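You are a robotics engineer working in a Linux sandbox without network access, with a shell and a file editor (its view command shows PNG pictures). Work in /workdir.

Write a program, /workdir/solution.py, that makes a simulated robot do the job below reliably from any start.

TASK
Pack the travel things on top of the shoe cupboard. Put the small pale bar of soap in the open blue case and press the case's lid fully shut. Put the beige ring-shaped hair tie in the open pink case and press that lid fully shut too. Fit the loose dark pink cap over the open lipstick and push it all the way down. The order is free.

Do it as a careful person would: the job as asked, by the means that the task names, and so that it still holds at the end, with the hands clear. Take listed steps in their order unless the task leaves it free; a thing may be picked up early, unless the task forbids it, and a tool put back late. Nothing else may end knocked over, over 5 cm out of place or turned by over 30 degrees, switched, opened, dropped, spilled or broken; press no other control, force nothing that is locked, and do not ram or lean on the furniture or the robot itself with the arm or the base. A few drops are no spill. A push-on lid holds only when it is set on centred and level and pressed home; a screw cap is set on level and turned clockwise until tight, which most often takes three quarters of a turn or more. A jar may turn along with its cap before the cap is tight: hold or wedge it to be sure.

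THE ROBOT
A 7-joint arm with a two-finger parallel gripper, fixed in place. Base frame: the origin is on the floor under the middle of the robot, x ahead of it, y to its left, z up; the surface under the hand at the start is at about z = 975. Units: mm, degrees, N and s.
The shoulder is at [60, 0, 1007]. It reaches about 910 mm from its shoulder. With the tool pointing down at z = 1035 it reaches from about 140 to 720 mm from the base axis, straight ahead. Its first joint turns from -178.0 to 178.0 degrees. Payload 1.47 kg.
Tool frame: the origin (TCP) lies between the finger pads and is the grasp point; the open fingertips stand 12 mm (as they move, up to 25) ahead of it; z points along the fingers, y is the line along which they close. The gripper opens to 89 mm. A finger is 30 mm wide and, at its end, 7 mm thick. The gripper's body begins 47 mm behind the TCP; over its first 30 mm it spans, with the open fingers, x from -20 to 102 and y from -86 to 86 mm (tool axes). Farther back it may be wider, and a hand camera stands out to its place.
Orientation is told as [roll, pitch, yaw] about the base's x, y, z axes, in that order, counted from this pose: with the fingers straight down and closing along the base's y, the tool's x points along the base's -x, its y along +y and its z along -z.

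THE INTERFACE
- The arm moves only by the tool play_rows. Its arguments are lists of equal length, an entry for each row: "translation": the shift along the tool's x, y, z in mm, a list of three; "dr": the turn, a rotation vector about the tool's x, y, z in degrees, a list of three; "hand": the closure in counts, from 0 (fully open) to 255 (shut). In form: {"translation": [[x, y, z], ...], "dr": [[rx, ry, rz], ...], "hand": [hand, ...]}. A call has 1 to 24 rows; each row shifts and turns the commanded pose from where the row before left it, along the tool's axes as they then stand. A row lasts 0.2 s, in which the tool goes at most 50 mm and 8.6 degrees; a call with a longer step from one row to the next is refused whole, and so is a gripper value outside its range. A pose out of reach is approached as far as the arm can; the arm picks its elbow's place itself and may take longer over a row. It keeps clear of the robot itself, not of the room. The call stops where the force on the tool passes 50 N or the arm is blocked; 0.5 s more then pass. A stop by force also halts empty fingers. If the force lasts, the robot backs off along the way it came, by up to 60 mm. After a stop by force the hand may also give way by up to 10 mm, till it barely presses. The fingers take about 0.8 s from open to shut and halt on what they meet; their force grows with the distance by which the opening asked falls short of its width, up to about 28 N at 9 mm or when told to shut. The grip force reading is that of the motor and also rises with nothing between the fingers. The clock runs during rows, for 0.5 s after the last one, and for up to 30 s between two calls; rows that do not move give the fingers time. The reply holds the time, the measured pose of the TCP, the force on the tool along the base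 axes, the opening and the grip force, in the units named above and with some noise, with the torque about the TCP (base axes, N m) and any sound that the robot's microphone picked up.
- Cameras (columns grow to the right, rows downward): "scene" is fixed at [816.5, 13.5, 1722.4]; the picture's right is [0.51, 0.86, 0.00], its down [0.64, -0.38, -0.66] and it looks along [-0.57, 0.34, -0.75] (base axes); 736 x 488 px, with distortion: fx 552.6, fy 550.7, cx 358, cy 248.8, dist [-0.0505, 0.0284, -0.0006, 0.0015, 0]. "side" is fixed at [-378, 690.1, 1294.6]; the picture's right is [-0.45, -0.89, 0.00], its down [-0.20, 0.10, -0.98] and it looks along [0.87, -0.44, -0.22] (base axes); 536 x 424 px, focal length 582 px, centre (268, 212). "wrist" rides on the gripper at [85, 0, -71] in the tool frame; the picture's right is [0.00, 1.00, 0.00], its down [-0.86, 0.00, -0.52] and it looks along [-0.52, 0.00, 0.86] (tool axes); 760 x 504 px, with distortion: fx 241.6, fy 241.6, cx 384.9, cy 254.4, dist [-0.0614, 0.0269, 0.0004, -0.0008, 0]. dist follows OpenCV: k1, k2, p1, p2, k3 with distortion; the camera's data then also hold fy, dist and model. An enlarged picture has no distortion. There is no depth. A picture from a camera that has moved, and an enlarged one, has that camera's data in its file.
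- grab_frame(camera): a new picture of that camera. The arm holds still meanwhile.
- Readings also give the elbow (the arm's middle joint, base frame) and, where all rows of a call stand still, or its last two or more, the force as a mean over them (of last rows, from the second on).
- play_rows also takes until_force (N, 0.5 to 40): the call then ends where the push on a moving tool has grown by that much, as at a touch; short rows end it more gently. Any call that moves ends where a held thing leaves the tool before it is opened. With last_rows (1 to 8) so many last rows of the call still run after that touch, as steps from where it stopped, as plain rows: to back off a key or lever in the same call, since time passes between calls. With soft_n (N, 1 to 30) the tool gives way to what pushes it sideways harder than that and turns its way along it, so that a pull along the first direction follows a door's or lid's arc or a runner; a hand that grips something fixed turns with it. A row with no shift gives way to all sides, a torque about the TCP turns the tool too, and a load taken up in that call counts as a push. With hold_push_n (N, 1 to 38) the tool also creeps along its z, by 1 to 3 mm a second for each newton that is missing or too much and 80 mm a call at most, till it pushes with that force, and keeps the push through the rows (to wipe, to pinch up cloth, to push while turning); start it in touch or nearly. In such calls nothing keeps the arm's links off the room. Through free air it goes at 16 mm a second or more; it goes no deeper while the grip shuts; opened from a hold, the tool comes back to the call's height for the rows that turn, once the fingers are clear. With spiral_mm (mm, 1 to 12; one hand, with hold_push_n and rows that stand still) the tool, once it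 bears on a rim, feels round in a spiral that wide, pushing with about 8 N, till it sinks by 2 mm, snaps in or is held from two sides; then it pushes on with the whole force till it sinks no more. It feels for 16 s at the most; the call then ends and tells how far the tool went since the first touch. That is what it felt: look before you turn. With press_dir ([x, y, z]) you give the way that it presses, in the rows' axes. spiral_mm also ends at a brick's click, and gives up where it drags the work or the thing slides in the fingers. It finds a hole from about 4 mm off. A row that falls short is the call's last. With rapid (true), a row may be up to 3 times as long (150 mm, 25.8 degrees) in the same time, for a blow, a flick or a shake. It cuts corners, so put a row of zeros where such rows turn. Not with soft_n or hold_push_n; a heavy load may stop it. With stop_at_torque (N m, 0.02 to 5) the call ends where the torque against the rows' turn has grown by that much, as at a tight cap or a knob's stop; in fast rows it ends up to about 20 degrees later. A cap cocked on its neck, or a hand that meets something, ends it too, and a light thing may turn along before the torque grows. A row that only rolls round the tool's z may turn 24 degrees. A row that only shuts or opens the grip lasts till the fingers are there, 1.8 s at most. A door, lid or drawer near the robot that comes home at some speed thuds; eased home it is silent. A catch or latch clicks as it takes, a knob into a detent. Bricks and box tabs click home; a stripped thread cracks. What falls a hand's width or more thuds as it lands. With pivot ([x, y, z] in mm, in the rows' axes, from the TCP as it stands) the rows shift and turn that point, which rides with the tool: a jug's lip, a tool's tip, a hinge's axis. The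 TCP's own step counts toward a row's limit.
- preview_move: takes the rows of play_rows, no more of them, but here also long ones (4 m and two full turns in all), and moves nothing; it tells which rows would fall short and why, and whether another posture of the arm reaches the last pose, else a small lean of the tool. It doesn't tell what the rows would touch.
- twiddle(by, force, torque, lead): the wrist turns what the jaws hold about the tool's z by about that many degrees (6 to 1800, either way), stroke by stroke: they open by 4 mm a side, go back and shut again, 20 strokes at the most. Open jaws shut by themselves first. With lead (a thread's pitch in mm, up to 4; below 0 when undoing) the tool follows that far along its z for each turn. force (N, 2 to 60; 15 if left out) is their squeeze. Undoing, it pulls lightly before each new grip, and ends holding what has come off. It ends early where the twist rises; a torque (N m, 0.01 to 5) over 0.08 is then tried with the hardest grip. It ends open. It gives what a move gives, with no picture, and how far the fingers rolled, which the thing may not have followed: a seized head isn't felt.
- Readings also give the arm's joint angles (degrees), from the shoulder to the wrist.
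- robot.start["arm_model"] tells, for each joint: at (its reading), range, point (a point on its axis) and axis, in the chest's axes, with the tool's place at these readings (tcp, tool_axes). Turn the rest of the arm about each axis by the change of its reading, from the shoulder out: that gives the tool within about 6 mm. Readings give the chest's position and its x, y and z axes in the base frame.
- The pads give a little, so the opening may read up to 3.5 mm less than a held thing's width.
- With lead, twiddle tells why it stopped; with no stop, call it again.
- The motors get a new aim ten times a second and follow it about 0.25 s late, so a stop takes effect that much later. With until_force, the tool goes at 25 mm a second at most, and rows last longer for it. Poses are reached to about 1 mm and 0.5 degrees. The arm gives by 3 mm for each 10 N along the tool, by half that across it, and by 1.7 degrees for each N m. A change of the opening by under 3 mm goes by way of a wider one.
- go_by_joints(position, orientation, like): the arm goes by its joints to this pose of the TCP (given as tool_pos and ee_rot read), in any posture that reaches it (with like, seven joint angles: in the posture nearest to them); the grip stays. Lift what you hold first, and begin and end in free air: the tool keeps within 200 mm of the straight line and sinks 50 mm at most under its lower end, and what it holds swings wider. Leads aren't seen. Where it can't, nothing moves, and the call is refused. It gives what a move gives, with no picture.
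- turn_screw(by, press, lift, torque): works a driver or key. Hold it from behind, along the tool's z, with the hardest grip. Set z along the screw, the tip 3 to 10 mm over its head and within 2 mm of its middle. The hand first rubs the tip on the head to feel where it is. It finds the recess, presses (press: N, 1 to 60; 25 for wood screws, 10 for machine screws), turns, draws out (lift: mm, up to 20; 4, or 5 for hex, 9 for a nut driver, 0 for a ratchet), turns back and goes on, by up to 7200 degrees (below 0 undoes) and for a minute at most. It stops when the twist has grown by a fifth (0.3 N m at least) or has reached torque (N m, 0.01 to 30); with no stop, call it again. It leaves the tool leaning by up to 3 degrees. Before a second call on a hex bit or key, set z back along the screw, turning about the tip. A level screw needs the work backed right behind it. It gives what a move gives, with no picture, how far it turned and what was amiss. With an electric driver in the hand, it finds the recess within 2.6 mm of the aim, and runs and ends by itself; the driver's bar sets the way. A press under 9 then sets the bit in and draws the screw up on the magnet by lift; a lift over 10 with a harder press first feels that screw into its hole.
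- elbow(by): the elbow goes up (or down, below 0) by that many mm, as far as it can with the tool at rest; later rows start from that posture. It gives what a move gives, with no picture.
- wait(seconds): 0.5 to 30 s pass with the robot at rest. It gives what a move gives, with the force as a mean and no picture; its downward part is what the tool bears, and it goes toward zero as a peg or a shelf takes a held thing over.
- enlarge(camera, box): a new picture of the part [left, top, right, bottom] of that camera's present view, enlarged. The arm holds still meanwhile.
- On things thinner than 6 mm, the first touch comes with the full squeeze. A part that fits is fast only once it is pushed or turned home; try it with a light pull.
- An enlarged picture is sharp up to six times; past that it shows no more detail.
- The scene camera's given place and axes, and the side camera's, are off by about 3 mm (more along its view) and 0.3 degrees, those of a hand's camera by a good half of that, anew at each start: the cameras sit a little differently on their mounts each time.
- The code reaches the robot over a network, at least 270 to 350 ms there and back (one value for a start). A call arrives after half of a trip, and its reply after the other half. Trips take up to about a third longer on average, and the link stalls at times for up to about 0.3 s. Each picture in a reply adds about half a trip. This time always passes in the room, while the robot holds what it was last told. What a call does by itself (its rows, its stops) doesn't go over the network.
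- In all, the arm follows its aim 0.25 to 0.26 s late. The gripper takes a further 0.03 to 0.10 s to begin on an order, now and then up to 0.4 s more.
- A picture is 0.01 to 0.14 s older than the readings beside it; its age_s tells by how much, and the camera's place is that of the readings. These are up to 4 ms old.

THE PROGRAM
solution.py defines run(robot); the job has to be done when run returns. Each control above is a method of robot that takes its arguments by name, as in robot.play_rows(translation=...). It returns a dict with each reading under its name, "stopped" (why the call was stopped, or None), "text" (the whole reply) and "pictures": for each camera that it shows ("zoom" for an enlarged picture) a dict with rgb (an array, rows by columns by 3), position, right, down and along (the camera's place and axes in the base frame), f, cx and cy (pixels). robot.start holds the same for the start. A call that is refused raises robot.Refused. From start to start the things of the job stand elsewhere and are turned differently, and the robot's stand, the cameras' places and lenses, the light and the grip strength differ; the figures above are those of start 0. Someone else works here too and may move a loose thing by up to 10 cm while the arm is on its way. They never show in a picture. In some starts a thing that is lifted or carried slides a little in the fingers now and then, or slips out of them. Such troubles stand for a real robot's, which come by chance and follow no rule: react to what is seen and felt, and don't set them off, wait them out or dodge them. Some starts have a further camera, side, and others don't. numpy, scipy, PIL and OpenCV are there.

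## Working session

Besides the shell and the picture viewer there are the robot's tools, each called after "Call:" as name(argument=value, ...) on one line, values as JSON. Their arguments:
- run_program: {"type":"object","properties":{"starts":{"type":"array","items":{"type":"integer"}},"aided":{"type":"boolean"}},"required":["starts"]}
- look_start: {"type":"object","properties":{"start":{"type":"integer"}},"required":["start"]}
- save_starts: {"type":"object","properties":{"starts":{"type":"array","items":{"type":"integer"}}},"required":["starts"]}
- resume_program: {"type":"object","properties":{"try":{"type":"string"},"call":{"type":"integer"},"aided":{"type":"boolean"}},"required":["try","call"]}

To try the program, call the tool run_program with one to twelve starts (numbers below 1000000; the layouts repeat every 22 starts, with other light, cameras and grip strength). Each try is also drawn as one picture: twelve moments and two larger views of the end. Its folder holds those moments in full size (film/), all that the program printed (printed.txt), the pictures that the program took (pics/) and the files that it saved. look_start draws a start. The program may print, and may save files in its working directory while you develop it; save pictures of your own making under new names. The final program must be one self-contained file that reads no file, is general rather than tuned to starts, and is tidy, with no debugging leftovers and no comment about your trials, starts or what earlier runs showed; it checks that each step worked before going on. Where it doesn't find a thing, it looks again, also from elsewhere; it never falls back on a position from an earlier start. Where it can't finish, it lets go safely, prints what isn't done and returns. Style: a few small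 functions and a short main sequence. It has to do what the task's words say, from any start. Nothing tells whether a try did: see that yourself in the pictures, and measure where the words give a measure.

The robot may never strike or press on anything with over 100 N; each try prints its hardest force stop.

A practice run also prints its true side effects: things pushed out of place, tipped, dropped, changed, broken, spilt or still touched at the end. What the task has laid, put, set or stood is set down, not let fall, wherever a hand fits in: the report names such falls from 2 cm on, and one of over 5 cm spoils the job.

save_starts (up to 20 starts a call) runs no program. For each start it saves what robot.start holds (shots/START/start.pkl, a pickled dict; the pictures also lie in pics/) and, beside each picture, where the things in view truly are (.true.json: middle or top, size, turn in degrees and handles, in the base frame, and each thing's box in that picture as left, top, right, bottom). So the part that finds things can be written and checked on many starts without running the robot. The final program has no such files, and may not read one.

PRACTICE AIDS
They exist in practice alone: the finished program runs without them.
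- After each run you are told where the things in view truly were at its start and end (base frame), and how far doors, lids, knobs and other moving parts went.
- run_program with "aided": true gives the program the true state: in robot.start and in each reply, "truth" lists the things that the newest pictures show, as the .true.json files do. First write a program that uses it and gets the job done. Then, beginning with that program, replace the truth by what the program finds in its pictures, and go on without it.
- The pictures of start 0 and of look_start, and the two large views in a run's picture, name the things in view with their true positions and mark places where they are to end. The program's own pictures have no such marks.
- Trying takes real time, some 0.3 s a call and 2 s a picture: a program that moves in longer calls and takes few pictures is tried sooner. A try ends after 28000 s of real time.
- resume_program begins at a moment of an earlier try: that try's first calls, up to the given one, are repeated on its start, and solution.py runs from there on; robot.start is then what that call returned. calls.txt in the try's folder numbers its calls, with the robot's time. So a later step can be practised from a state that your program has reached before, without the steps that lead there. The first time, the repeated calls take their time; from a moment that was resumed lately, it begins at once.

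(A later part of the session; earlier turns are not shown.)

Call:
run_program(starts=[200,201,202,203,204,205,206,207,208,209,210,211])

```text
start 200: the program ran to its end; ended at 213 s after 109 calls; force stops 0; side effects: none; picture: runs/020_start200/film.png
truly, at the start (base frame, mm): guest soap middle [594.0, 184.0, 984.0], turned -154.0 degrees; travel soap case top [489.0, 105.0, 978.0], turned -146.0 degrees; travel soap case lid middle [511.0, 72.0, 1047.0], turned to 100.0 degrees (shut 0.0, open 140.0); hair tie middle [433.0, 300.0, 978.0], turned 121.0 degrees; travel soap case top [251.0, 296.0, 978.0], turned 146.0 degrees; travel soap case lid middle [228.0, 263.0, 1047.0], turned to 100.0 degrees (shut 0.0, open 140.0); lipstick middle [332.0, 315.0, 1008.0], turned 87.0 degrees; travel soap case middle [251.0, 296.0, 993.0], turned 146.0 degrees; travel soap case middle [489.0, 105.0, 993.0], turned -146.0 degrees; lipstick cap middle [421.0, 436.0, 996.0], turned -135.0 degrees
truly, at the end (base frame, mm): guest soap middle [490.0, 105.0, 988.0], turned -146.0 degrees; travel soap case lid middle [489.0, 106.0, 1014.0], turned to -0.0 degrees (shut 0.0, open 140.0); hair tie middle [251.0, 298.0, 982.0], turned 56.0 degrees; travel soap case top [252.0, 298.0, 978.0], turned 146.0 degrees; travel soap case lid middle [252.0, 299.0, 1014.0], turned to -0.0 degrees (shut 0.0, open 140.0); lipstick middle [333.0, 318.0, 1008.0], turned 88.0 degrees; lipstick cap middle [333.0, 318.0, 1026.0], turned -135.0 degrees; travel soap case middle [252.0, 298.0, 993.0], turned 146.0 degrees; travel soap case middle [489.0, 106.0, 993.0], turned -146.0 degrees; leather shoe middle [188.0, 584.0, 1009.0], turned 45.0 degrees
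truly, parts that move: travel soap case lid turns from 0 (shut) to 140 (open) degrees: 100 at the start, -0 to 100 on the way, -0 at the end; travel soap case lid turns from 0 (shut) to 140 (open) degrees: 100 at the start, 100 to 100 on the way, 100 at the end; travel soap case lid turns from 0 (shut) to 140 (open) degrees: -0 at the start, -0 to -0 on the way, -0 at the end; travel soap case lid turns from 0 (shut) to 140 (open) degrees: 12.5 at the start, 12.5 to 12.5 on the way, 12.5 at the end; travel soap case lid turns from 0 (shut) to 140 (open) degrees: -0 at the start, -0 to -0 on the way, -0 at the end

start 201: the program ran to its end; ended at 229 s after 108 calls; force stops 0; side effects: none; picture: runs/020_start201/film.png
truly, at the start (base frame, mm): guest soap middle [503.0, 448.0, 984.0], turned 72.0 degrees; travel soap case top [526.0, 175.0, 978.0], turned -142.0 degrees; travel soap case lid middle [551.0, 143.0, 1047.0], turned to 100.0 degrees (shut 0.0, open 140.0); hair tie middle [276.0, 429.0, 978.0], turned -53.0 degrees; travel soap case top [440.0, 343.0, 978.0], turned 90.0 degrees; travel soap case lid middle [400.0, 343.0, 1047.0], turned to 100.0 degrees (shut 0.0, open 140.0); lipstick middle [310.0, 354.0, 1008.0], turned -118.0 degrees; leather shoe middle [232.0, 628.0, 1009.0], turned 45.0 degrees
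truly, at the end (base frame, mm): guest soap middle [527.0, 175.0, 988.0], turned -52.0 degrees; travel soap case top [527.0, 176.0, 978.0], turned -142.0 degrees; travel soap case lid middle [527.0, 176.0, 1014.0], turned to -0.0 degrees (shut 0.0, open 140.0); hair tie middle [443.0, 345.0, 982.0], turned -104.0 degrees; travel soap case top [443.0, 344.0, 978.0], turned 89.0 degrees; travel soap case lid middle [443.0, 344.0, 1014.0], turned to -0.0 degrees (shut 0.0, open 140.0); lipstick middle [310.0, 356.0, 1008.0], turned -118.0 degrees; travel soap case middle [527.0, 176.0, 993.0], turned -142.0 degrees; travel soap case middle [443.0, 344.0, 993.0], turned 89.0 degrees; lipstick cap middle [310.0, 356.0, 1026.0], turned -127.0 degrees
truly, parts that move: travel soap case lid turns from 0 (shut) to 140 (open) degrees: 100 at the start, 100 to 100 on the way, 100 at the end; travel soap case lid turns from 0 (shut) to 140 (open) degrees: 100 at the start, 100 to 100 on the way, 100 at the end; travel soap case lid turns from 0 (shut) to 140 (open) degrees: 100 at the start, 100 to 100 on the way, 100 at the end; travel soap case lid turns from 0 (shut) to 140 (open) degrees: 12.5 at the start, 12.5 to 12.5 on the way, 12.5 at the end; travel soap case lid turns from 0 (shut) to 140 (open) degrees: -0 at the start, -0 to -0 on the way, -0 at the end; travel soap case lid turns from 0 (shut) to 140 (open) degrees: 100 at the start, 11.5 to 100 on the way, 11.5 at the end; travel soap case lid turns from 0 (shut) to 140 (open) degrees: -0 at the start, -0 to -0 on the way, -0 at the end
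there is no room for the hand at the soap

start 202: the program ran to its end; ended at 229 s after 107 calls; force stops 0; side effects: none; picture: runs/020_start202/film.png
truly, at the start (base frame, mm): guest soap middle [680.0, 156.0, 984.0], turned -80.0 degrees; travel soap case top [483.0, 212.0, 978.0], turned 37.0 degrees; travel soap case lid middle [458.0, 244.0, 1047.0], turned to 100.0 degrees (shut 0.0, open 140.0); hair tie middle [526.0, 511.0, 978.0], turned -177.0 degrees; travel soap case top [396.0, 354.0, 978.0], turned 132.0 degrees; travel soap case lid middle [365.0, 327.0, 1047.0], turned to 100.0 degrees (shut 0.0, open 140.0); lipstick middle [468.0, 293.0, 1008.0], turned -91.0 degrees; travel soap case middle [483.0, 212.0, 993.0], turned 37.0 degrees
truly, at the end (base frame, mm): guest soap middle [484.0, 212.0, 988.0], turned -143.0 degrees; travel soap case top [483.0, 212.0, 978.0], turned 37.0 degrees; travel soap case lid middle [484.0, 211.0, 1014.0], turned to -0.0 degrees (shut 0.0, open 140.0); hair tie middle [396.0, 354.0, 982.0], turned 26.0 degrees; travel soap case top [397.0, 355.0, 978.0], turned 132.0 degrees; travel soap case lid middle [397.0, 355.0, 1014.0], turned to -0.0 degrees (shut 0.0, open 140.0); lipstick middle [469.0, 293.0, 1008.0], turned -86.0 degrees; lipstick cap middle [469.0, 293.0, 1026.0], turned -137.0 degrees; travel soap case middle [483.0, 212.0, 993.0], turned 37.0 degrees; travel soap case middle [397.0, 355.0, 993.0], turned 132.0 degrees; leather shoe middle [239.0, 623.0, 1009.0], turned 45.0 degrees
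truly, parts that move: travel soap case lid turns from 0 (shut) to 140 (open) degrees: 100 at the start, 11.2 to 100 on the way, 11.2 at the end; travel soap case lid turns from 0 (shut) to 140 (open) degrees: 100 at the start, 100 to 100 on the way, 100 at the end; travel soap case lid turns from 0 (shut) to 140 (open) degrees: -0 at the start, -0 to -0 on the way, -0 at the end; travel soap case lid turns from 0 (shut) to 140 (open) degrees: 11.2 at the start, 11.2 to 11.2 on the way, 11.2 at the end; travel soap case lid turns from 0 (shut) to 140 (open) degrees: -0 at the start, -0 to -0 on the way, -0 at the end

start 203: the program ran to its end; ended at 259 s after 123 calls; force stops 0; side effects: none; picture: runs/020_start203/film.png
truly, at the start (base frame, mm): guest soap middle [532.0, 422.0, 984.0], turned -160.0 degrees; travel soap case top [357.0, 257.0, 978.0], turned -1.0 degrees; travel soap case lid middle [358.0, 297.0, 1047.0], turned to 100.0 degrees (shut 0.0, open 140.0); hair tie middle [394.0, 499.0, 978.0], turned 162.0 degrees; travel soap case top [254.0, 446.0, 978.0], turned 83.0 degrees; travel soap case lid middle [213.0, 451.0, 1047.0], turned to 100.0 degrees (shut 0.0, open 140.0); lipstick middle [548.0, 278.0, 1008.0], turned 150.0 degrees; travel soap case middle [254.0, 446.0, 993.0], turned 83.0 degrees; travel soap case middle [357.0, 257.0, 993.0], turned -1.0 degrees; lipstick cap middle [443.0, 528.0, 996.0], turned -135.0 degrees; leather shoe middle [207.0, 674.0, 1009.0], turned 45.0 degrees
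truly, at the end (base frame, mm): guest soap middle [357.0, 257.0, 988.0], turned -1.0 degrees; travel soap case top [357.0, 257.0, 978.0], turned -1.0 degrees; travel soap case lid middle [357.0, 256.0, 1014.0], turned to -0.0 degrees (shut 0.0, open 140.0); hair tie middle [254.0, 447.0, 982.0], turned 72.0 degrees; travel soap case top [256.0, 447.0, 978.0], turned 83.0 degrees; travel soap case lid middle [256.0, 446.0, 1014.0], turned to -0.0 degrees (shut 0.0, open 140.0); lipstick middle [549.0, 279.0, 1008.0], turned 150.0 degrees; lipstick cap middle [549.0, 279.0, 1026.0], turned 46.0 degrees; travel soap case middle [357.0, 257.0, 993.0], turned -1.0 degrees; travel soap case middle [256.0, 447.0, 993.0], turned 83.0 degrees
truly, parts that move: travel soap case lid turns from 0 (shut) to 140 (open) degrees: 100 at the start, -0 to 100 on the way, -0 at the end; travel soap case lid turns from 0 (shut) to 140 (open) degrees: 100 at the start, 100 to 100 on the way, 100 at the end; travel soap case lid turns from 0 (shut) to 140 (open) degrees: 11.6 at the start, -0 to 11.6 on the way, -0 at the end

start 204: the program ran to its end; ended at 250 s after 121 calls; force stops 0; side effects: none; picture: runs/020_start204/film.png
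truly, at the start (base frame, mm): guest soap middle [567.0, 110.0, 984.0], turned -14.0 degrees; travel soap case top [464.0, 256.0, 978.0], turned 105.0 degrees; travel soap case lid middle [424.0, 246.0, 1047.0], turned to 100.0 degrees (shut 0.0, open 140.0); hair tie middle [385.0, 489.0, 978.0], turned -128.0 degrees; travel soap case top [338.0, 358.0, 978.0], turned -116.0 degrees; travel soap case lid middle [374.0, 340.0, 1047.0], turned to 100.0 degrees (shut 0.0, open 140.0); lipstick middle [530.0, 314.0, 1008.0], turned -70.0 degrees; travel soap case middle [338.0, 358.0, 993.0], turned -116.0 degrees; travel soap case middle [464.0, 256.0, 993.0], turned 105.0 degrees; lipstick cap middle [471.0, 414.0, 996.0], turned -135.0 degrees; leather shoe middle [237.0, 563.0, 1009.0], turned 45.0 degrees
truly, at the end (base frame, mm): guest soap middle [463.0, 257.0, 988.0], turned -76.0 degrees; travel soap case top [464.0, 256.0, 978.0], turned 105.0 degrees; travel soap case lid middle [465.0, 256.0, 1014.0], turned to -0.0 degrees (shut 0.0, open 140.0); hair tie middle [337.0, 358.0, 982.0], turned 164.0 degrees; travel soap case top [337.0, 358.0, 978.0], turned -116.0 degrees; travel soap case lid middle [337.0, 359.0, 1014.0], turned to -0.0 degrees (shut 0.0, open 140.0); lipstick middle [532.0, 311.0, 1008.0], turned -69.0 degrees; lipstick cap middle [532.0, 311.0, 1026.0], turned -10.0 degrees; travel soap case middle [464.0, 256.0, 993.0], turned 105.0 degrees; travel soap case middle [337.0, 358.0, 993.0], turned -116.0 degrees; leather shoe middle [237.0, 563.0, 1009.0], turned 45.0 degrees
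truly, parts that move: travel soap case lid turns from 0 (shut) to 140 (open) degrees: 100 at the start, -0 to 100 on the way, -0 at the end; travel soap case lid turns from 0 (shut) to 140 (open) degrees: 100 at the start, -0 to 100 on the way, -0 at the end; travel soap case lid turns from 0 (shut) to 140 (open) degrees: -0 at the start, -0 to -0 on the way, -0 at the end

start 205: the program ran to its end; ended at 655 s after 342 calls; force stops 0; side effects: bench lipstick/cap tipped; picture: runs/020_start205/film.png
truly, at the start (base frame, mm): guest soap middle [383.0, 313.0, 984.0], turned -119.0 degrees; travel soap case top [525.0, 137.0, 978.0], turned -9.0 degrees; travel soap case lid middle [531.0, 177.0, 1047.0], turned to 100.0 degrees (shut 0.0, open 140.0); hair tie middle [422.0, 490.0, 978.0], turned -144.0 degrees; travel soap case top [265.0, 339.0, 978.0], turned 159.0 degrees; travel soap case lid middle [250.0, 301.0, 1047.0], turned to 100.0 degrees (shut 0.0, open 140.0); lipstick middle [571.0, 396.0, 1008.0], turned -61.0 degrees; travel soap case middle [525.0, 137.0, 993.0], turned -9.0 degrees
truly, at the end (base frame, mm): guest soap middle [525.0, 137.0, 988.0], turned 171.0 degrees; travel soap case top [525.0, 137.0, 978.0], turned -9.0 degrees; travel soap case lid middle [525.0, 137.0, 1014.0], turned to -0.0 degrees (shut 0.0, open 140.0); hair tie middle [265.0, 342.0, 982.0], turned 23.0 degrees; travel soap case top [266.0, 341.0, 978.0], turned 159.0 degrees; travel soap case lid middle [267.0, 342.0, 1014.0], turned to -0.0 degrees (shut 0.0, open 140.0); lipstick middle [571.0, 396.0, 1008.0], turned -61.0 degrees; lipstick cap middle [515.0, 247.0, 996.0], turned 76.0 degrees; travel soap case middle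 [525.0, 137.0, 993.0], turned -9.0 degrees; travel soap case middle [266.0, 341.0, 993.0], turned 159.0 degrees
truly, parts that move: travel soap case lid turns from 0 (shut) to 140 (open) degrees: 100 at the start, -0 to 100 on the way, -0 at the end; travel soap case lid turns from 0 (shut) to 140 (open) degrees: 100 at the start, 100 to 100 on the way, 100 at the end; travel soap case lid turns from 0 (shut) to 140 (open) degrees: 12 at the start, -0 to 12 on the way, -0 at the end
the cap slipped out of the fingers
the cap slipped out of the fingers
the cap met the tip of the lipstick
there is no room for the hand at the lipstick
there is no room for the hand at the lipstick
the cap met the tip of the lipstick
there is no room for the hand at the lipstick
not done: the cap on the lipstick

start 206: the program ran to its end; ended at 236 s after 118 calls; force stops 0; side effects: none; picture: runs/020_start206/film.png
truly, at the start (base frame, mm): guest soap middle [588.0, 260.0, 984.0], turned -83.0 degrees; travel soap case top [530.0, 127.0, 978.0], turned 2.0 degrees; travel soap case lid middle [529.0, 168.0, 1047.0], turned to 100.0 degrees (shut 0.0, open 140.0); hair tie middle [465.0, 461.0, 978.0], turned -27.0 degrees; travel soap case top [460.0, 293.0, 978.0], turned -124.0 degrees; travel soap case lid middle [493.0, 270.0, 1047.0], turned to 100.0 degrees (shut 0.0, open 140.0); lipstick middle [372.0, 315.0, 1008.0], turned 91.0 degrees; leather shoe middle [322.0, 470.0, 1009.0], turned 45.0 degrees; canvas shoe middle [202.0, 590.0, 1009.0], turned 45.0 degrees; travel soap case middle [460.0, 293.0, 993.0], turned -124.0 degrees
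truly, at the end (base frame, mm): guest soap middle [531.0, 128.0, 988.0], turned -178.0 degrees; travel soap case top [530.0, 127.0, 978.0], turned 2.0 degrees; travel soap case lid middle [530.0, 127.0, 1014.0], turned to -0.0 degrees (shut 0.0, open 140.0); hair tie middle [458.0, 296.0, 982.0], turned 130.0 degrees; travel soap case top [459.0, 294.0, 978.0], turned -124.0 degrees; travel soap case lid middle [458.0, 294.0, 1014.0], turned to -0.0 degrees (shut 0.0, open 140.0); lipstick middle [376.0, 315.0, 1008.0], turned 90.0 degrees; lipstick cap middle [376.0, 315.0, 1026.0], turned -139.0 degrees; travel soap case middle [459.0, 294.0, 993.0], turned -124.0 degrees; leather shoe middle [322.0, 470.0, 1009.0], turned 45.0 degrees; travel soap case middle [530.0, 127.0, 993.0], turned 2.0 degrees; canvas shoe middle [202.0, 590.0, 1009.0], turned 45.0 degrees
truly, parts that move: travel soap case lid turns from 0 (shut) to 140 (open) degrees: 100 at the start, -0 to 100 on the way, -0 at the end; travel soap case lid turns from 0 (shut) to 140 (open) degrees: 100 at the start, 100 to 100 on the way, 100 at the end; travel soap case lid turns from 0 (shut) to 140 (open) degrees: -0 at the start, -0 to -0 on the way, -0 at the end; travel soap case lid turns from 0 (shut) to 140 (open) degrees: 11.5 at the start, -0 to 11.5 on the way, -0 at the end

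start 207: the program ran to its end; ended at 214 s after 110 calls; force stops 0; side effects: none; picture: runs/020_start207/film.png
truly, at the start (base frame, mm): guest soap middle [358.0, 237.0, 984.0], turned -120.0 degrees; travel soap case top [456.0, 175.0, 978.0], turned 120.0 degrees; travel soap case lid middle [421.0, 155.0, 1047.0], turned to 100.0 degrees (shut 0.0, open 140.0); hair tie middle [390.0, 525.0, 978.0], turned -142.0 degrees; travel soap case top [244.0, 398.0, 978.0], turned 11.0 degrees; travel soap case lid middle [236.0, 438.0, 1047.0], turned to 100.0 degrees (shut 0.0, open 140.0); lipstick middle [397.0, 392.0, 1008.0], turned 142.0 degrees; travel soap case middle [244.0, 398.0, 993.0], turned 11.0 degrees; lipstick cap middle [409.0, 468.0, 996.0], turned -135.0 degrees; travel soap case middle [456.0, 175.0, 993.0], turned 120.0 degrees; leather shoe middle [175.0, 617.0, 1009.0], turned 45.0 degrees
truly, at the end (base frame, mm): guest soap middle [457.0, 175.0, 988.0], turned 120.0 degrees; travel soap case lid middle [457.0, 175.0, 1014.0], turned to -0.0 degrees (shut 0.0, open 140.0); hair tie middle [245.0, 398.0, 982.0], turned -140.0 degrees; travel soap case top [244.0, 397.0, 978.0], turned 11.0 degrees; travel soap case lid middle [244.0, 396.0, 1014.0], turned to -0.0 degrees (shut 0.0, open 140.0); lipstick middle [401.0, 393.0, 1008.0], turned 142.0 degrees; lipstick cap middle [401.0, 393.0, 1026.0], turned -139.0 degrees; travel soap case middle [244.0, 397.0, 993.0], turned 11.0 degrees; travel soap case middle [456.0, 175.0, 993.0], turned 120.0 degrees; leather shoe middle [175.0, 617.0, 1009.0], turned 45.0 degrees
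truly, parts that move: travel soap case lid turns from 0 (shut) to 140 (open) degrees: 100 at the start, -0 to 100 on the way, -0 at the end; travel soap case lid turns from 0 (shut) to 140 (open) degrees: 100 at the start, 100 to 100 on the way, 100 at the end; travel soap case lid turns from 0 (shut) to 140 (open) degrees: 100 at the start, 100 to 100 on the way, 100 at the end; travel soap case lid turns from 0 (shut) to 140 (open) degrees: 12.7 at the start, -0 to 12.7 on the way, -0 at the end

start 208: the program ran to its end; ended at 910 s after 530 calls; force stops 0; side effects: bench lipstick/cap tipped; ledge tie1 was dropped, not set down; picture: runs/020_start208/film.png
truly, at the start (base frame, mm): guest soap middle [597.0, 307.0, 984.0], turned -47.0 degrees; travel soap case top [487.0, 203.0, 978.0], turned 25.0 degrees; travel soap case lid middle [470.0, 240.0, 1047.0], turned to 100.0 degrees (shut 0.0, open 140.0); hair tie middle [435.0, 552.0, 978.0], turned -30.0 degrees; travel soap case top [238.0, 475.0, 978.0], turned -100.0 degrees; travel soap case lid middle [278.0, 467.0, 1047.0], turned to 100.0 degrees (shut 0.0, open 140.0); lipstick middle [584.0, 454.0, 1008.0], turned 116.0 degrees; travel soap case middle [238.0, 475.0, 993.0], turned -100.0 degrees; travel soap case middle [487.0, 203.0, 993.0], turned 25.0 degrees; lipstick cap middle [462.0, 486.0, 996.0], turned -135.0 degrees; leather shoe middle [228.0, 634.0, 1009.0], turned 45.0 degrees
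truly, at the end (base frame, mm): guest soap middle [488.0, 203.0, 988.0], turned -155.0 degrees; travel soap case top [488.0, 203.0, 978.0], turned 25.0 degrees; travel soap case lid middle [488.0, 203.0, 1014.0], turned to -0.0 degrees (shut 0.0, open 140.0); hair tie middle [252.0, 495.0, 982.0], turned 74.0 degrees; travel soap case top [238.0, 475.0, 978.0], turned -100.0 degrees; travel soap case lid middle [278.0, 467.0, 1047.0], turned to 100.0 degrees (shut 0.0, open 140.0); lipstick middle [584.0, 454.0, 1008.0], turned 116.0 degrees; travel soap case middle [488.0, 203.0, 993.0], turned 25.0 degrees; lipstick cap middle [425.0, 278.0, 985.0], turned -5.0 degrees
truly, parts that move: travel soap case lid turns from 0 (shut) to 140 (open) degrees: 100 at the start, -0 to 100 on the way, -0 at the end; travel soap case lid turns from 0 (shut) to 140 (open) degrees: 100 at the start, 100 to 100 on the way, 100 at the end
the hair tie slipped out of the fingers
the hair tie is nowhere to be seen
the hair tie is nowhere to be seen
the hair tie is nowhere to be seen
the hair tie is nowhere to be seen
there is no room for the hand at the lipstick
the cap slipped out of the fingers
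the hair tie is nowhere to be seen
the hair tie is nowhere to be seen
the hair tie is nowhere to be seen
the hair tie is nowhere to be seen
the cap slipped out of the fingers
the arm was stopped: out of reach
the arm was stopped: out of reach
the arm was stopped: out of reach
the arm was stopped: out of reach
the arm was stopped: out of reach
the arm was stopped: out of reach
the arm was stopped: out of reach
the arm was stopped: out of reach
the arm was stopped: out of reach
the arm was stopped: out of reach
the arm was stopped: out of reach
the arm was stopped: out of reach
the arm was stopped: out of reach
the arm was stopped: out of reach
the arm was stopped: out of reach
not done: the hair tie in the shut pink case
not done: the cap on the lipstick

start 209: the program ran to its end; ended at 228 s after 113 calls; force stops 0; side effects: none; picture: runs/020_start209/film.png
truly, at the start (base frame, mm): guest soap middle [345.0, 236.0, 984.0], turned -120.0 degrees; travel soap case top [460.0, 156.0, 978.0], turned 35.0 degrees; travel soap case lid middle [437.0, 190.0, 1047.0], turned to 100.0 degrees (shut 0.0, open 140.0); hair tie middle [361.0, 550.0, 978.0], turned 172.0 degrees; travel soap case top [240.0, 385.0, 978.0], turned -57.0 degrees; travel soap case lid middle [275.0, 407.0, 1047.0], turned to 100.0 degrees (shut 0.0, open 140.0); lipstick middle [369.0, 365.0, 1008.0], turned 10.0 degrees; travel soap case middle [240.0, 385.0, 993.0], turned -57.0 degrees; leather shoe middle [133.0, 600.0, 1009.0], turned 45.0 degrees; lipstick cap middle [366.0, 451.0, 996.0], turned -135.0 degrees
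truly, at the end (base frame, mm): guest soap middle [462.0, 156.0, 988.0], turned 35.0 degrees; travel soap case top [461.0, 157.0, 978.0], turned 35.0 degrees; travel soap case lid middle [462.0, 156.0, 1014.0], turned to -0.0 degrees (shut 0.0, open 140.0); hair tie middle [240.0, 384.0, 982.0], turned 77.0 degrees; travel soap case top [240.0, 384.0, 978.0], turned -57.0 degrees; travel soap case lid middle [239.0, 384.0, 1014.0], turned to -0.0 degrees (shut 0.0, open 140.0); lipstick middle [368.0, 367.0, 1008.0], turned 10.0 degrees; lipstick cap middle [368.0, 367.0, 1026.0], turned -137.0 degrees; travel soap case middle [240.0, 384.0, 993.0], turned -57.0 degrees; travel soap case middle [461.0, 157.0, 993.0], turned 35.0 degrees; leather shoe middle [133.0, 600.0, 1009.0], turned 45.0 degrees
truly, parts that move: travel soap case lid turns from 0 (shut) to 140 (open) degrees: 100 at the start, 9.5 to 100 on the way, 9.5 at the end; travel soap case lid turns from 0 (shut) to 140 (open) degrees: 100 at the start, 100 to 100 on the way, 100 at the end; travel soap case lid turns from 0 (shut) to 140 (open) degrees: -0 at the start, -0 to -0 on the way, -0 at the end; travel soap case lid turns from 0 (shut) to 140 (open) degrees: 12.3 at the start, -0 to 12.3 on the way, -0 at the end

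start 210: the program ran to its end; ended at 212 s after 105 calls; force stops 0; side effects: none; picture: runs/020_start210/film.png
truly, at the start (base frame, mm): guest soap middle [711.0, 284.0, 984.0], turned 96.0 degrees; travel soap case top [535.0, 192.0, 978.0], turned -171.0 degrees; travel soap case lid middle [541.0, 152.0, 1047.0], turned to 100.0 degrees (shut 0.0, open 140.0); hair tie middle [428.0, 508.0, 978.0], turned -2.0 degrees; travel soap case top [389.0, 320.0, 978.0], turned -10.0 degrees; travel soap case lid middle [396.0, 360.0, 1047.0], turned to 100.0 degrees (shut 0.0, open 140.0); lipstick middle [493.0, 437.0, 1008.0], turned 43.0 degrees; travel soap case middle [389.0, 320.0, 993.0], turned -10.0 degrees; travel soap case middle [535.0, 192.0, 993.0], turned -171.0 degrees
truly, at the end (base frame, mm): guest soap middle [535.0, 191.0, 988.0], turned 9.0 degrees; travel soap case top [535.0, 193.0, 978.0], turned -171.0 degrees; travel soap case lid middle [535.0, 193.0, 1014.0], turned to -0.0 degrees (shut 0.0, open 140.0); hair tie middle [389.0, 319.0, 982.0], turned -88.0 degrees; travel soap case top [389.0, 319.0, 978.0], turned -11.0 degrees; travel soap case lid middle [389.0, 319.0, 1014.0], turned to -0.0 degrees (shut 0.0, open 140.0); lipstick middle [495.0, 438.0, 1008.0], turned 43.0 degrees; lipstick cap middle [495.0, 438.0, 1026.0], turned -128.0 degrees; travel soap case middle [389.0, 319.0, 993.0], turned -11.0 degrees; leather shoe middle [320.0, 543.0, 1009.0], turned 45.0 degrees; travel soap case middle [535.0, 193.0, 993.0], turned -171.0 degrees; canvas shoe middle [200.0, 663.0, 1009.0], turned 45.0 degrees
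truly, parts that move: travel soap case lid turns from 0 (shut) to 140 (open) degrees: 100 at the start, -0 to 100 on the way, -0 at the end; travel soap case lid turns from 0 (shut) to 140 (open) degrees: 100 at the start, 11.1 to 100 on the way, 11.1 at the end; travel soap case lid turns from 0 (shut) to 140 (open) degrees: -0 at the start, -0 to -0 on the way, -0 at the end

start 211: the program ran to its end; ended at 227 s after 105 calls; force stops 0; side effects: none; picture: runs/020_start211/film.png
truly, at the start (base frame, mm): guest soap middle [618.0, 340.0, 984.0], turned 93.0 degrees; travel soap case top [508.0, 239.0, 978.0], turned -180.0 degrees; travel soap case lid middle [508.0, 198.0, 1047.0], turned to 100.0 degrees (shut 0.0, open 140.0); hair tie middle [497.0, 448.0, 978.0], turned -165.0 degrees; travel soap case top [401.0, 309.0, 978.0], turned -153.0 degrees; travel soap case lid middle [419.0, 273.0, 1047.0], turned to 100.0 degrees (shut 0.0, open 140.0); lipstick middle [361.0, 460.0, 1008.0], turned 63.0 degrees; travel soap case middle [401.0, 309.0, 993.0], turned -153.0 degrees; travel soap case middle [508.0, 239.0, 993.0], turned -180.0 degrees; lipstick cap middle [410.0, 467.0, 996.0], turned -135.0 degrees
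truly, at the end (base frame, mm): guest soap middle [508.0, 235.0, 988.0], turned 10.0 degrees; travel soap case top [508.0, 239.0, 978.0], turned -180.0 degrees; travel soap case lid middle [508.0, 240.0, 1014.0], turned to -0.0 degrees (shut 0.0, open 140.0); hair tie middle [400.0, 309.0, 982.0], turned 103.0 degrees; travel soap case top [400.0, 310.0, 978.0], turned -154.0 degrees; travel soap case lid middle [400.0, 310.0, 1014.0], turned to -0.0 degrees (shut 0.0, open 140.0); lipstick middle [363.0, 461.0, 1008.0], turned 63.0 degrees; lipstick cap middle [363.0, 461.0, 1026.0], turned -128.0 degrees; travel soap case middle [400.0, 310.0, 993.0], turned -154.0 degrees; leather shoe middle [177.0, 615.0, 1009.0], turned 45.0 degrees; travel soap case middle [508.0, 239.0, 993.0], turned -180.0 degrees; canvas shoe middle [56.0, 736.0, 1009.0], turned 45.0 degrees
truly, parts that move: travel soap case lid turns from 0 (shut) to 140 (open) degrees: 100 at the start, -0 to 100 on the way, -0 at the end; travel soap case lid turns from 0 (shut) to 140 (open) degrees: 100 at the start, 100 to 100 on the way, 100 at the end; travel soap case lid turns from 0 (shut) to 140 (open) degrees: 11.5 at the start, -0 to 11.5 on the way, -0 at the end
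```

```bash
cd /workdir; awk '$1>=72' runs/020_start205/log.txt | grep -vE "elbow" | grep -vE "^ *[0-9]+ +[0-9.]+ +\. [0-9]+  \[.*j [-0-9 ]*$" | cut -c1-250 | head -150
```

```text
 73  147.5   fit pink case 1 0.59 [264.7, 338.6, 975.0, 69.5, 100.0] 
 75  152.4     . 5 {'until_force': 4} [237.3, 267.6, 1089.3] F [-0.1, 0.0, 0.8] g 0.00 18.30 j 22 -34 24 124 -27 
 75  152.4 plan pink case [238.0, 267.2, 1089.2, 69.5, 0.0, 0.0] rel 13.17
 76  158.0     . 24 {'until_force': 12} [267.3, 344.0, 1051.5] F [0.6, 0.3, -0.4] g 0.00 18.00 j 21 -18 33 118 -19 
 77  161.7     . 16 {'until_force': 10} [267.7, 345.1, 1040.1] F [-0.1, -0.3, 1.4] g 0.00 17.50 j 21 -18 33 120 -19  !! heard: click stopped in row 14: the force on the tool changed by as much as was asked; the commanded pose now lies on the row's li
 78  162.7   pressed to 40.10
 79  164.7 == cap_lipstick
 79  164.7 == pick cap
 82  168.4   fit cap 1 0.65 [398.4, 412.9, 975.0, 28.2, 0.0] 
 84  173.0     . 5 {'until_force': 4} [399.8, 414.8, 1061.2] F [-0.8, 0.0, 0.5] g 36.90 0.20 j 28 24 34 72 -10 
 86  174.3   fit cap 1 0.71 [398.7, 413.0, 975.0, 29.8, 0.0] 
 86  174.3 plan cap [399.2, 415.2, 1019.1, 70.0, -3.4, -9.4] rel 19.25 -10 21
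 87  177.1     . 1 {'until_force': 3} [398.7, 414.5, 1027.8] F [0.2, 0.1, 0.1] g 36.90 0.00 j 26 23 34 79 -10 
 88  178.8     . 4 {'until_force': 2} [398.9, 415.2, 1019.3] F [0.1, -0.2, 0.2] g 36.90 0.10 j 26 23 34 81 -10 
 88  178.8   lowered 0.25
 89  181.1 == put_cap_on
 90  186.7     . 24  [469.2, 359.6, 1104.9] F [0.0, 0.1, -0.7] g 7.90 0.00 j 26 15 19 76 91  !! heard: thud
 91  188.8 SETBACK go the cap slipped out of the fingers
 91  188.8 SURVEY
101  202.3   fit cap 3 0.27 [453.8, 347.8, 975.0, 51.9, 0.0] 
101  202.3   fit cap 3 0.68 [466.8, 346.3, 975.0, 176.5, 90.0] 
101  202.3   fit lipstick 3 0.46 [570.0, 395.9, 975.0, -19.3, 0.0] 
101  202.3   fit lipstick 3 0.22 [589.8, 387.0, 975.0, 159.2, 90.0] 
101  202.3 == cap_lipstick
101  202.3 == find_mouth
105  209.3   fit cap 1 0.73 [467.1, 345.2, 975.0, 177.1, 90.0] 
105  209.3 == pick cap
108  216.7   fit cap 1 0.77 [466.7, 345.4, 975.0, 356.3, 90.0] 
110  224.5     . 5 {'until_force': 4} [457.4, 345.1, 1042.9] F [0.4, -0.4, -0.6] g 36.70 0.10 j 24 10 19 93 47 
112  225.7   fit cap 1 0.71 [467.0, 346.4, 975.0, 356.4, 90.0] 
112  225.7 plan cap [457.8, 345.9, 1001.5, -3.7, 0.0, -0.0] rel -44.67 0 21
113  228.6     . 1 {'until_force': 3} [458.7, 346.8, 1008.7] F [0.7, -0.5, 0.4] g 36.70 0.20 j 24 10 19 98 47 
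114  230.2     . 4 {'until_force': 2} [457.6, 346.3, 1002.0] F [-0.8, 0.3, 0.0] g 36.70 0.10 j 24 10 19 99 48 
114  230.2   lowered 0.50
115  232.5 == set_down [381.2, 246.3, 1002.1, 46.0, 0.0, 0.0]
117  240.1     . 5 {'until_force': 4} [381.4, 246.6, 1020.6] F [-0.6, -0.5, -0.3] g 20.30 22.50 j 21 -14 14 123 -12 
118  241.4     . 1 {'until_force': 3} [381.5, 246.3, 1009.3] F [0.0, 0.3, -0.4] g 20.30 22.80 j 21 -14 15 124 -12 
119  243.6     . 9 {'until_force': 2} [382.1, 246.7, 1000.9] F [-0.7, -0.2, -0.4] g 20.30 22.70 j 21 -14 15 125 -12  !! stopped in row 7: the force on the tool changed by as much as was asked; the commanded pose now lies on the row's line, as far alo
119  243.6   lowered -1.15
121  248.6 == find_mouth
125  251.8   fit cap 1 0.69 [386.4, 254.5, 975.0, 405.7, 90.0] 
125  251.8 == pick cap
128  257.7   fit cap 1 0.79 [386.5, 254.7, 975.0, 405.6, 90.0] 
130  262.8     . 5 {'until_force': 4} [374.7, 241.1, 1045.0] F [-0.2, -0.5, -0.2] g 37.00 0.00 j 43 -47 -1 168 -36 
132  264.1   fit cap 1 0.81 [387.0, 254.6, 975.0, 405.2, 90.0] 
132  264.1 plan cap [374.0, 241.9, 1002.3, 45.6, 38.5, 39.3] rel 8.03 55 21
133  267.0     . 1 {'until_force': 3} [373.6, 243.1, 1009.2] F [-0.3, 0.2, -0.4] g 37.00 0.20 j 51 -42 -7 172 -38 
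134  268.6     . 4 {'until_force': 2} [373.3, 242.8, 1001.3] F [0.7, 0.7, 0.3] g 37.00 0.00 j 53 -41 -9 172 -38 
134  268.6   lowered -1.01
135  270.9 == set_down [398.1, 266.0, 1013.8, 40.0, -26.8, -22.5]
137  279.4     . 5 {'until_force': 4} [398.2, 266.3, 1032.2] F [-0.3, -0.1, 0.1] g 20.70 23.40 j 23 23 20 77 4 
138  280.7     . 1 {'until_force': 3} [397.3, 267.0, 1019.7] F [-0.3, -0.4, -0.6] g 20.70 23.10 j 23 23 20 79 4 
139  282.6     . 9 {'until_force': 2} [397.0, 266.3, 1014.3] F [-0.2, -0.6, 0.6] g 20.70 23.30 j 23 23 20 81 4  !! stopped in row 5: the force on the tool changed by as much as was asked; the commanded pose now lies on the row's line, as far along as
139  282.6   lowered 0.48
141  286.5 == pick cap
144  290.8   fit cap 1 0.76 [383.3, 255.0, 975.0, 411.7, 0.0] 
146  295.4     . 5 {'until_force': 4} [385.1, 256.2, 1061.3] F [0.6, 0.0, 0.6] g 36.90 0.20 j 18 -4 19 104 -3 
148  296.6   fit cap 1 0.74 [383.5, 254.9, 975.0, 412.9, 0.0] 
148  296.6 plan cap [385.2, 256.6, 1019.1, 40.0, -7.7, -6.4] rel 1.72 -10 21
149  299.6     . 1 {'until_force': 3} [386.6, 256.1, 1027.2] F [-0.4, 0.4, -0.3] g 36.90 0.10 j 18 -4 19 110 -3 
150  301.2     . 4 {'until_force': 2} [385.4, 256.5, 1017.9] F [-0.2, -0.1, 0.6] g 36.90 0.10 j 18 -4 19 111 -3 
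150  301.2   lowered -1.15
151  303.4 == put_cap_on
152  309.2     . 24  [472.3, 310.7, 1104.3] F [0.4, 0.7, 0.4] g 8.30 0.10 j 18 9 22 84 106  !! stopped in row 24: the held thing left the tool; the commanded pose is now the measured one
153  311.2 SETBACK go the cap slipped out of the fingers
154  313.4 SURVEY
164  327.4   fit cap 3 0.60 [513.0, 249.3, 975.0, 526.9, 0.0] 
164  327.4   fit cap 3 0.38 [520.5, 240.8, 975.0, 310.1, 90.0] 
164  327.4   fit lipstick 3 0.46 [569.9, 395.8, 975.0, -22.1, 0.0] 
164  327.4   fit lipstick 3 0.21 [590.5, 386.5, 975.0, 158.4, 90.0] 
164  327.4 == cap_lipstick
164  327.4 == pick cap
167  333.9   fit cap 1 0.63 [513.7, 248.7, 975.0, 302.3, 0.0] 
169  338.5     . 5 {'until_force': 4} [516.4, 252.4, 1061.1] F [0.1, 1.0, 0.5] g 37.30 0.00 j 22 18 10 77 -8 
171  339.8   fit cap 1 0.63 [513.2, 247.9, 975.0, 292.9, 0.0] 
171  339.8 plan cap [515.6, 250.3, 1019.1, 40.0, -7.7, -6.4] rel 11.21 -10 21
172  342.7     . 1 {'until_force': 3} [515.6, 250.1, 1026.6] F [-0.2, -0.3, 0.2] g 37.30 0.10 j 21 17 10 84 -8 
173  344.4     . 4 {'until_force': 2} [515.4, 249.4, 1019.0] F [0.2, 0.0, 0.2] g 37.30 0.10 j 21 17 10 85 -8 
173  344.4   lowered -0.05
174  346.7 == put_cap_on
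178  356.3   fit lipstick 1 0.60 [570.9, 396.1, 975.0, 32.0, 0.0] 
180  359.9     . 4 {'until_force': 4} [570.9, 395.0, 1097.6] F [-0.4, -0.1, -1.4] g 19.90 22.80 j 36 31 1 56 154 
182  361.1   fit lipstick 1 0.60 [571.2, 396.5, 975.0, 36.1, 0.0] 
182  361.1 plan lipstick [570.2, 394.4, 1049.2, -118.0, 4.7, 8.8] rel -155.66
185  363.0   slide [-2.5, 0.0, 0.8]
185  363.0   fit lipstick 1 0.59 [571.0, 396.9, 975.0, 32.0, 0.0] 
185  363.0   fit sleeve 1 0.39 [571.1, 396.4, 975.0, 32.0, 0.0] 
185  363.0   offset [3.2, 0.5, 1.6]
186  365.5     . 1 {'until_force': 4} [568.6, 392.5, 1095.4] F [0.1, -0.1, -0.1] g 19.90 22.40 j 36 30 1 58 154 
189  366.8   slide [-2.0, 0.0, 0.5]
189  366.8   fit lipstick 1 0.55 [571.2, 396.9, 975.0, 32.0, 0.0] 
189  366.8   fit sleeve 1 0.36 [570.8, 396.2, 975.0, 32.0, 0.0] 
189  366.8   offset [-0.3, -0.1, 0.1]
190  369.4     . 1 {'until_force': 4} [568.8, 392.6, 1095.4] F [-0.3, 0.8, 0.1] g 19.90 23.20 j 36 30 1 58 154 
191  371.6     . 17 {'until_force': 2} [569.6, 393.3, 1083.6] F [-0.8, 0.1, 0.5] g 19.90 23.00 j 36 29 1 61 154  !! stopped in row 7: the force on the tool changed by as much as was asked; the commanded pose now lies on the row's line, as far along a
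191  371.6 SETBACK put_cap_on the cap met the tip of the lipstick
191  371.6 == set_down [515.3, 249.6, 1019.1, 39.8, -7.3, -6.6]
194  383.4     . 5 {'until_force': 4} [515.8, 249.7, 1040.3] F [-0.1, -0.7, -0.2] g 19.90 22.90 j 21 17 11 82 -8 
195  384.7     . 1 {'until_force': 3} [516.1, 248.6, 1027.8] F [0.0, 0.1, 0.0] g 19.90 22.80 j 21 17 11 85 -8 
196  387.3     . 9 {'until_force': 2} [514.7, 248.5, 1014.7] F [-0.2, -1.0, 0.4] g 19.90 22.70 j 21 16 11 87 -8  !! stopped in row 8: the force on the tool changed by as much as was asked; the commanded pose now lies on the row's line, as far along a
196  387.3   lowered -4.40
199  392.5 SURVEY
209  405.2   fit cap 3 0.59 [513.6, 248.6, 975.0, 307.4, 0.0] 
209  405.2   fit cap 3 0.37 [521.3, 239.1, 975.0, 309.9, 90.0] 
209  405.2   fit lipstick 3 0.47 [569.9, 396.0, 975.0, 34.0, 0.0] 
209  405.2   fit lipstick 3 0.17 [512.7, 248.6, 975.0, 124.0, 90.0] 
209  405.2 == cap_lipstick
209  405.2 == pick cap
212  411.4   fit cap 1 0.61 [513.7, 248.4, 975.0, 343.3, 0.0] 
214  416.0     . 5 {'until_force': 4} [515.0, 249.8, 1059.5] F [-0.5, -0.2, -0.9] g 37.20 0.20 j 24 13 6 85 -10 
216  417.3   fit cap 1 0.69 [512.7, 246.7, 975.0, 338.9, 0.0] 
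216  417.3 plan cap [514.6, 249.1, 1018.1, 40.0, -3.8, -3.2] rel 11.27 -5 21
217  420.1     . 1 {'until_force': 3} [514.9, 249.1, 1026.8] F [-0.7, -0.6, 0.0] g 37.20 0.00 j 24 12 6 91 -10 
218  421.7     . 4 {'until_force': 2} [514.3, 248.7, 1017.8] F [0.5, -0.1, 0.8] g 37.20 0.00 j 24 12 6 93 -10 
218  421.7   lowered -0.33
219  424.1 == put_cap_on
223  434.0   fit lipstick 1 0.63 [571.1, 396.1, 975.0, 15.0, 0.0] 
223  434.0 SETBACK approach there is no room for the hand at the lipstick
223  434.0 == set_down [514.6, 248.9, 1018.1, 40.3, -3.7, -3.1]
226  446.6     . 5 {'until_force': 4} [515.2, 248.8, 1041.2] F [0.1, -0.3, -0.2] g 19.80 22.70 j 22 12 8 89 -10 
227  447.9     . 1 {'until_force': 3} [514.5, 248.3, 1030.2] F [0.4, 0.0, 0.7] g 19.80 23.10 j 22 12 8 91 -10 
228  450.2     . 9 {'until_force': 2} [515.8, 247.4, 1018.2] F [-1.0, 0.7, -0.4] g 19.80 22.50 j 22 12 8 93 -10  !! stopped in row 7: the force on the tool changed by as much as was asked; the commanded pose now lies on the row's line, as far along a
228  450.2   lowered 0.10
231  455.3 SURVEY
240  468.2   fit cap 3 0.59 [514.3, 247.8, 975.0, 329.1, 0.0] 
240  468.2   fit cap 3 0.36 [522.9, 239.1, 975.0, 495.6, 90.0] 
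240  468.2   fit lipstick 3 0.46 [569.8, 396.0, 975.0, 177.0, 0.0] 
240  468.2   fit lipstick 3 0.21 [591.0, 386.8, 975.0, 158.6, 90.0] 
240  468.2 == cap_lipstick
240  468.2 == pick cap
243  474.3   fit cap 1 0.61 [514.7, 247.4, 975.0, 339.5, 0.0] 
245  478.9     . 5 {'until_force': 4} [514.4, 248.7, 1060.5] F [-0.1, -0.3, -0.1] g 36.90 0.00 j 26 12 4 85 -10 
247  480.2   fit cap 1 0.69 [513.7, 245.9, 975.0, 337.2, 0.0] 
247  480.2 plan cap [515.5, 248.2, 1018.1, 40.0, -3.8, -3.2] rel 11.42 -5 21
248  483.2     . 1 {'until_force': 3} [514.8, 247.7, 1025.8] F [0.5, 0.2, 0.3] g 36.90 0.10 j 25 12 4 91 -10 
249  484.9     . 4 {'until_force': 2} [515.9, 247.7, 1018.3] F [-0.2, 0.1, -0.8] g 36.90 0.10 j 25 12 4 92 -10 
249  484.9   lowered 0.17
250  487.1 == put_cap_on
254  498.1   fit lipstick 1 0.61 [571.2, 396.0, 975.0, 223.6, 0.0] 
254  498.1 SETBACK approach there is no room for the hand at the lipstick
254  498.1 == set_down [516.0, 247.7, 1018.6, 39.9, -4.2, -3.1]
257  511.1     . 5 {'until_force': 4} [516.2, 245.9, 1037.5] F [0.3, -0.3, -0.7] g 19.90 23.40 j 23 13 6 89 -10 
258  512.5     . 1 {'until_force': 3} [515.9, 246.1, 1025.2] F [-0.5, 0.2, 0.4] g 19.90 22.70 j 23 13 6 91 -10 
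259  514.4     . 9 {'until_force': 2} [516.3, 246.2, 1018.7] F [-0.1, -0.2, 0.5] g 19.90 22.80 j 23 13 6 92 -10  !! stopped in row 5: the force on the tool changed by as much as was asked; the commanded pose now lies on the row's line, as far along a
259  514.4   lowered 0.10
262  519.5 SURVEY
271  531.1   fit cap 3 0.60 [514.5, 246.4, 975.0, 239.1, 0.0] 
271  531.1   fit cap 3 0.38 [522.1, 237.4, 975.0, 310.7, 90.0] 
271  531.1   fit lipstick 3 0.45 [570.1, 395.9, 975.0, 445.6, 0.0] 
271  531.1   fit lipstick 3 0.21 [590.1, 387.2, 975.0, 157.9, 90.0] 
```

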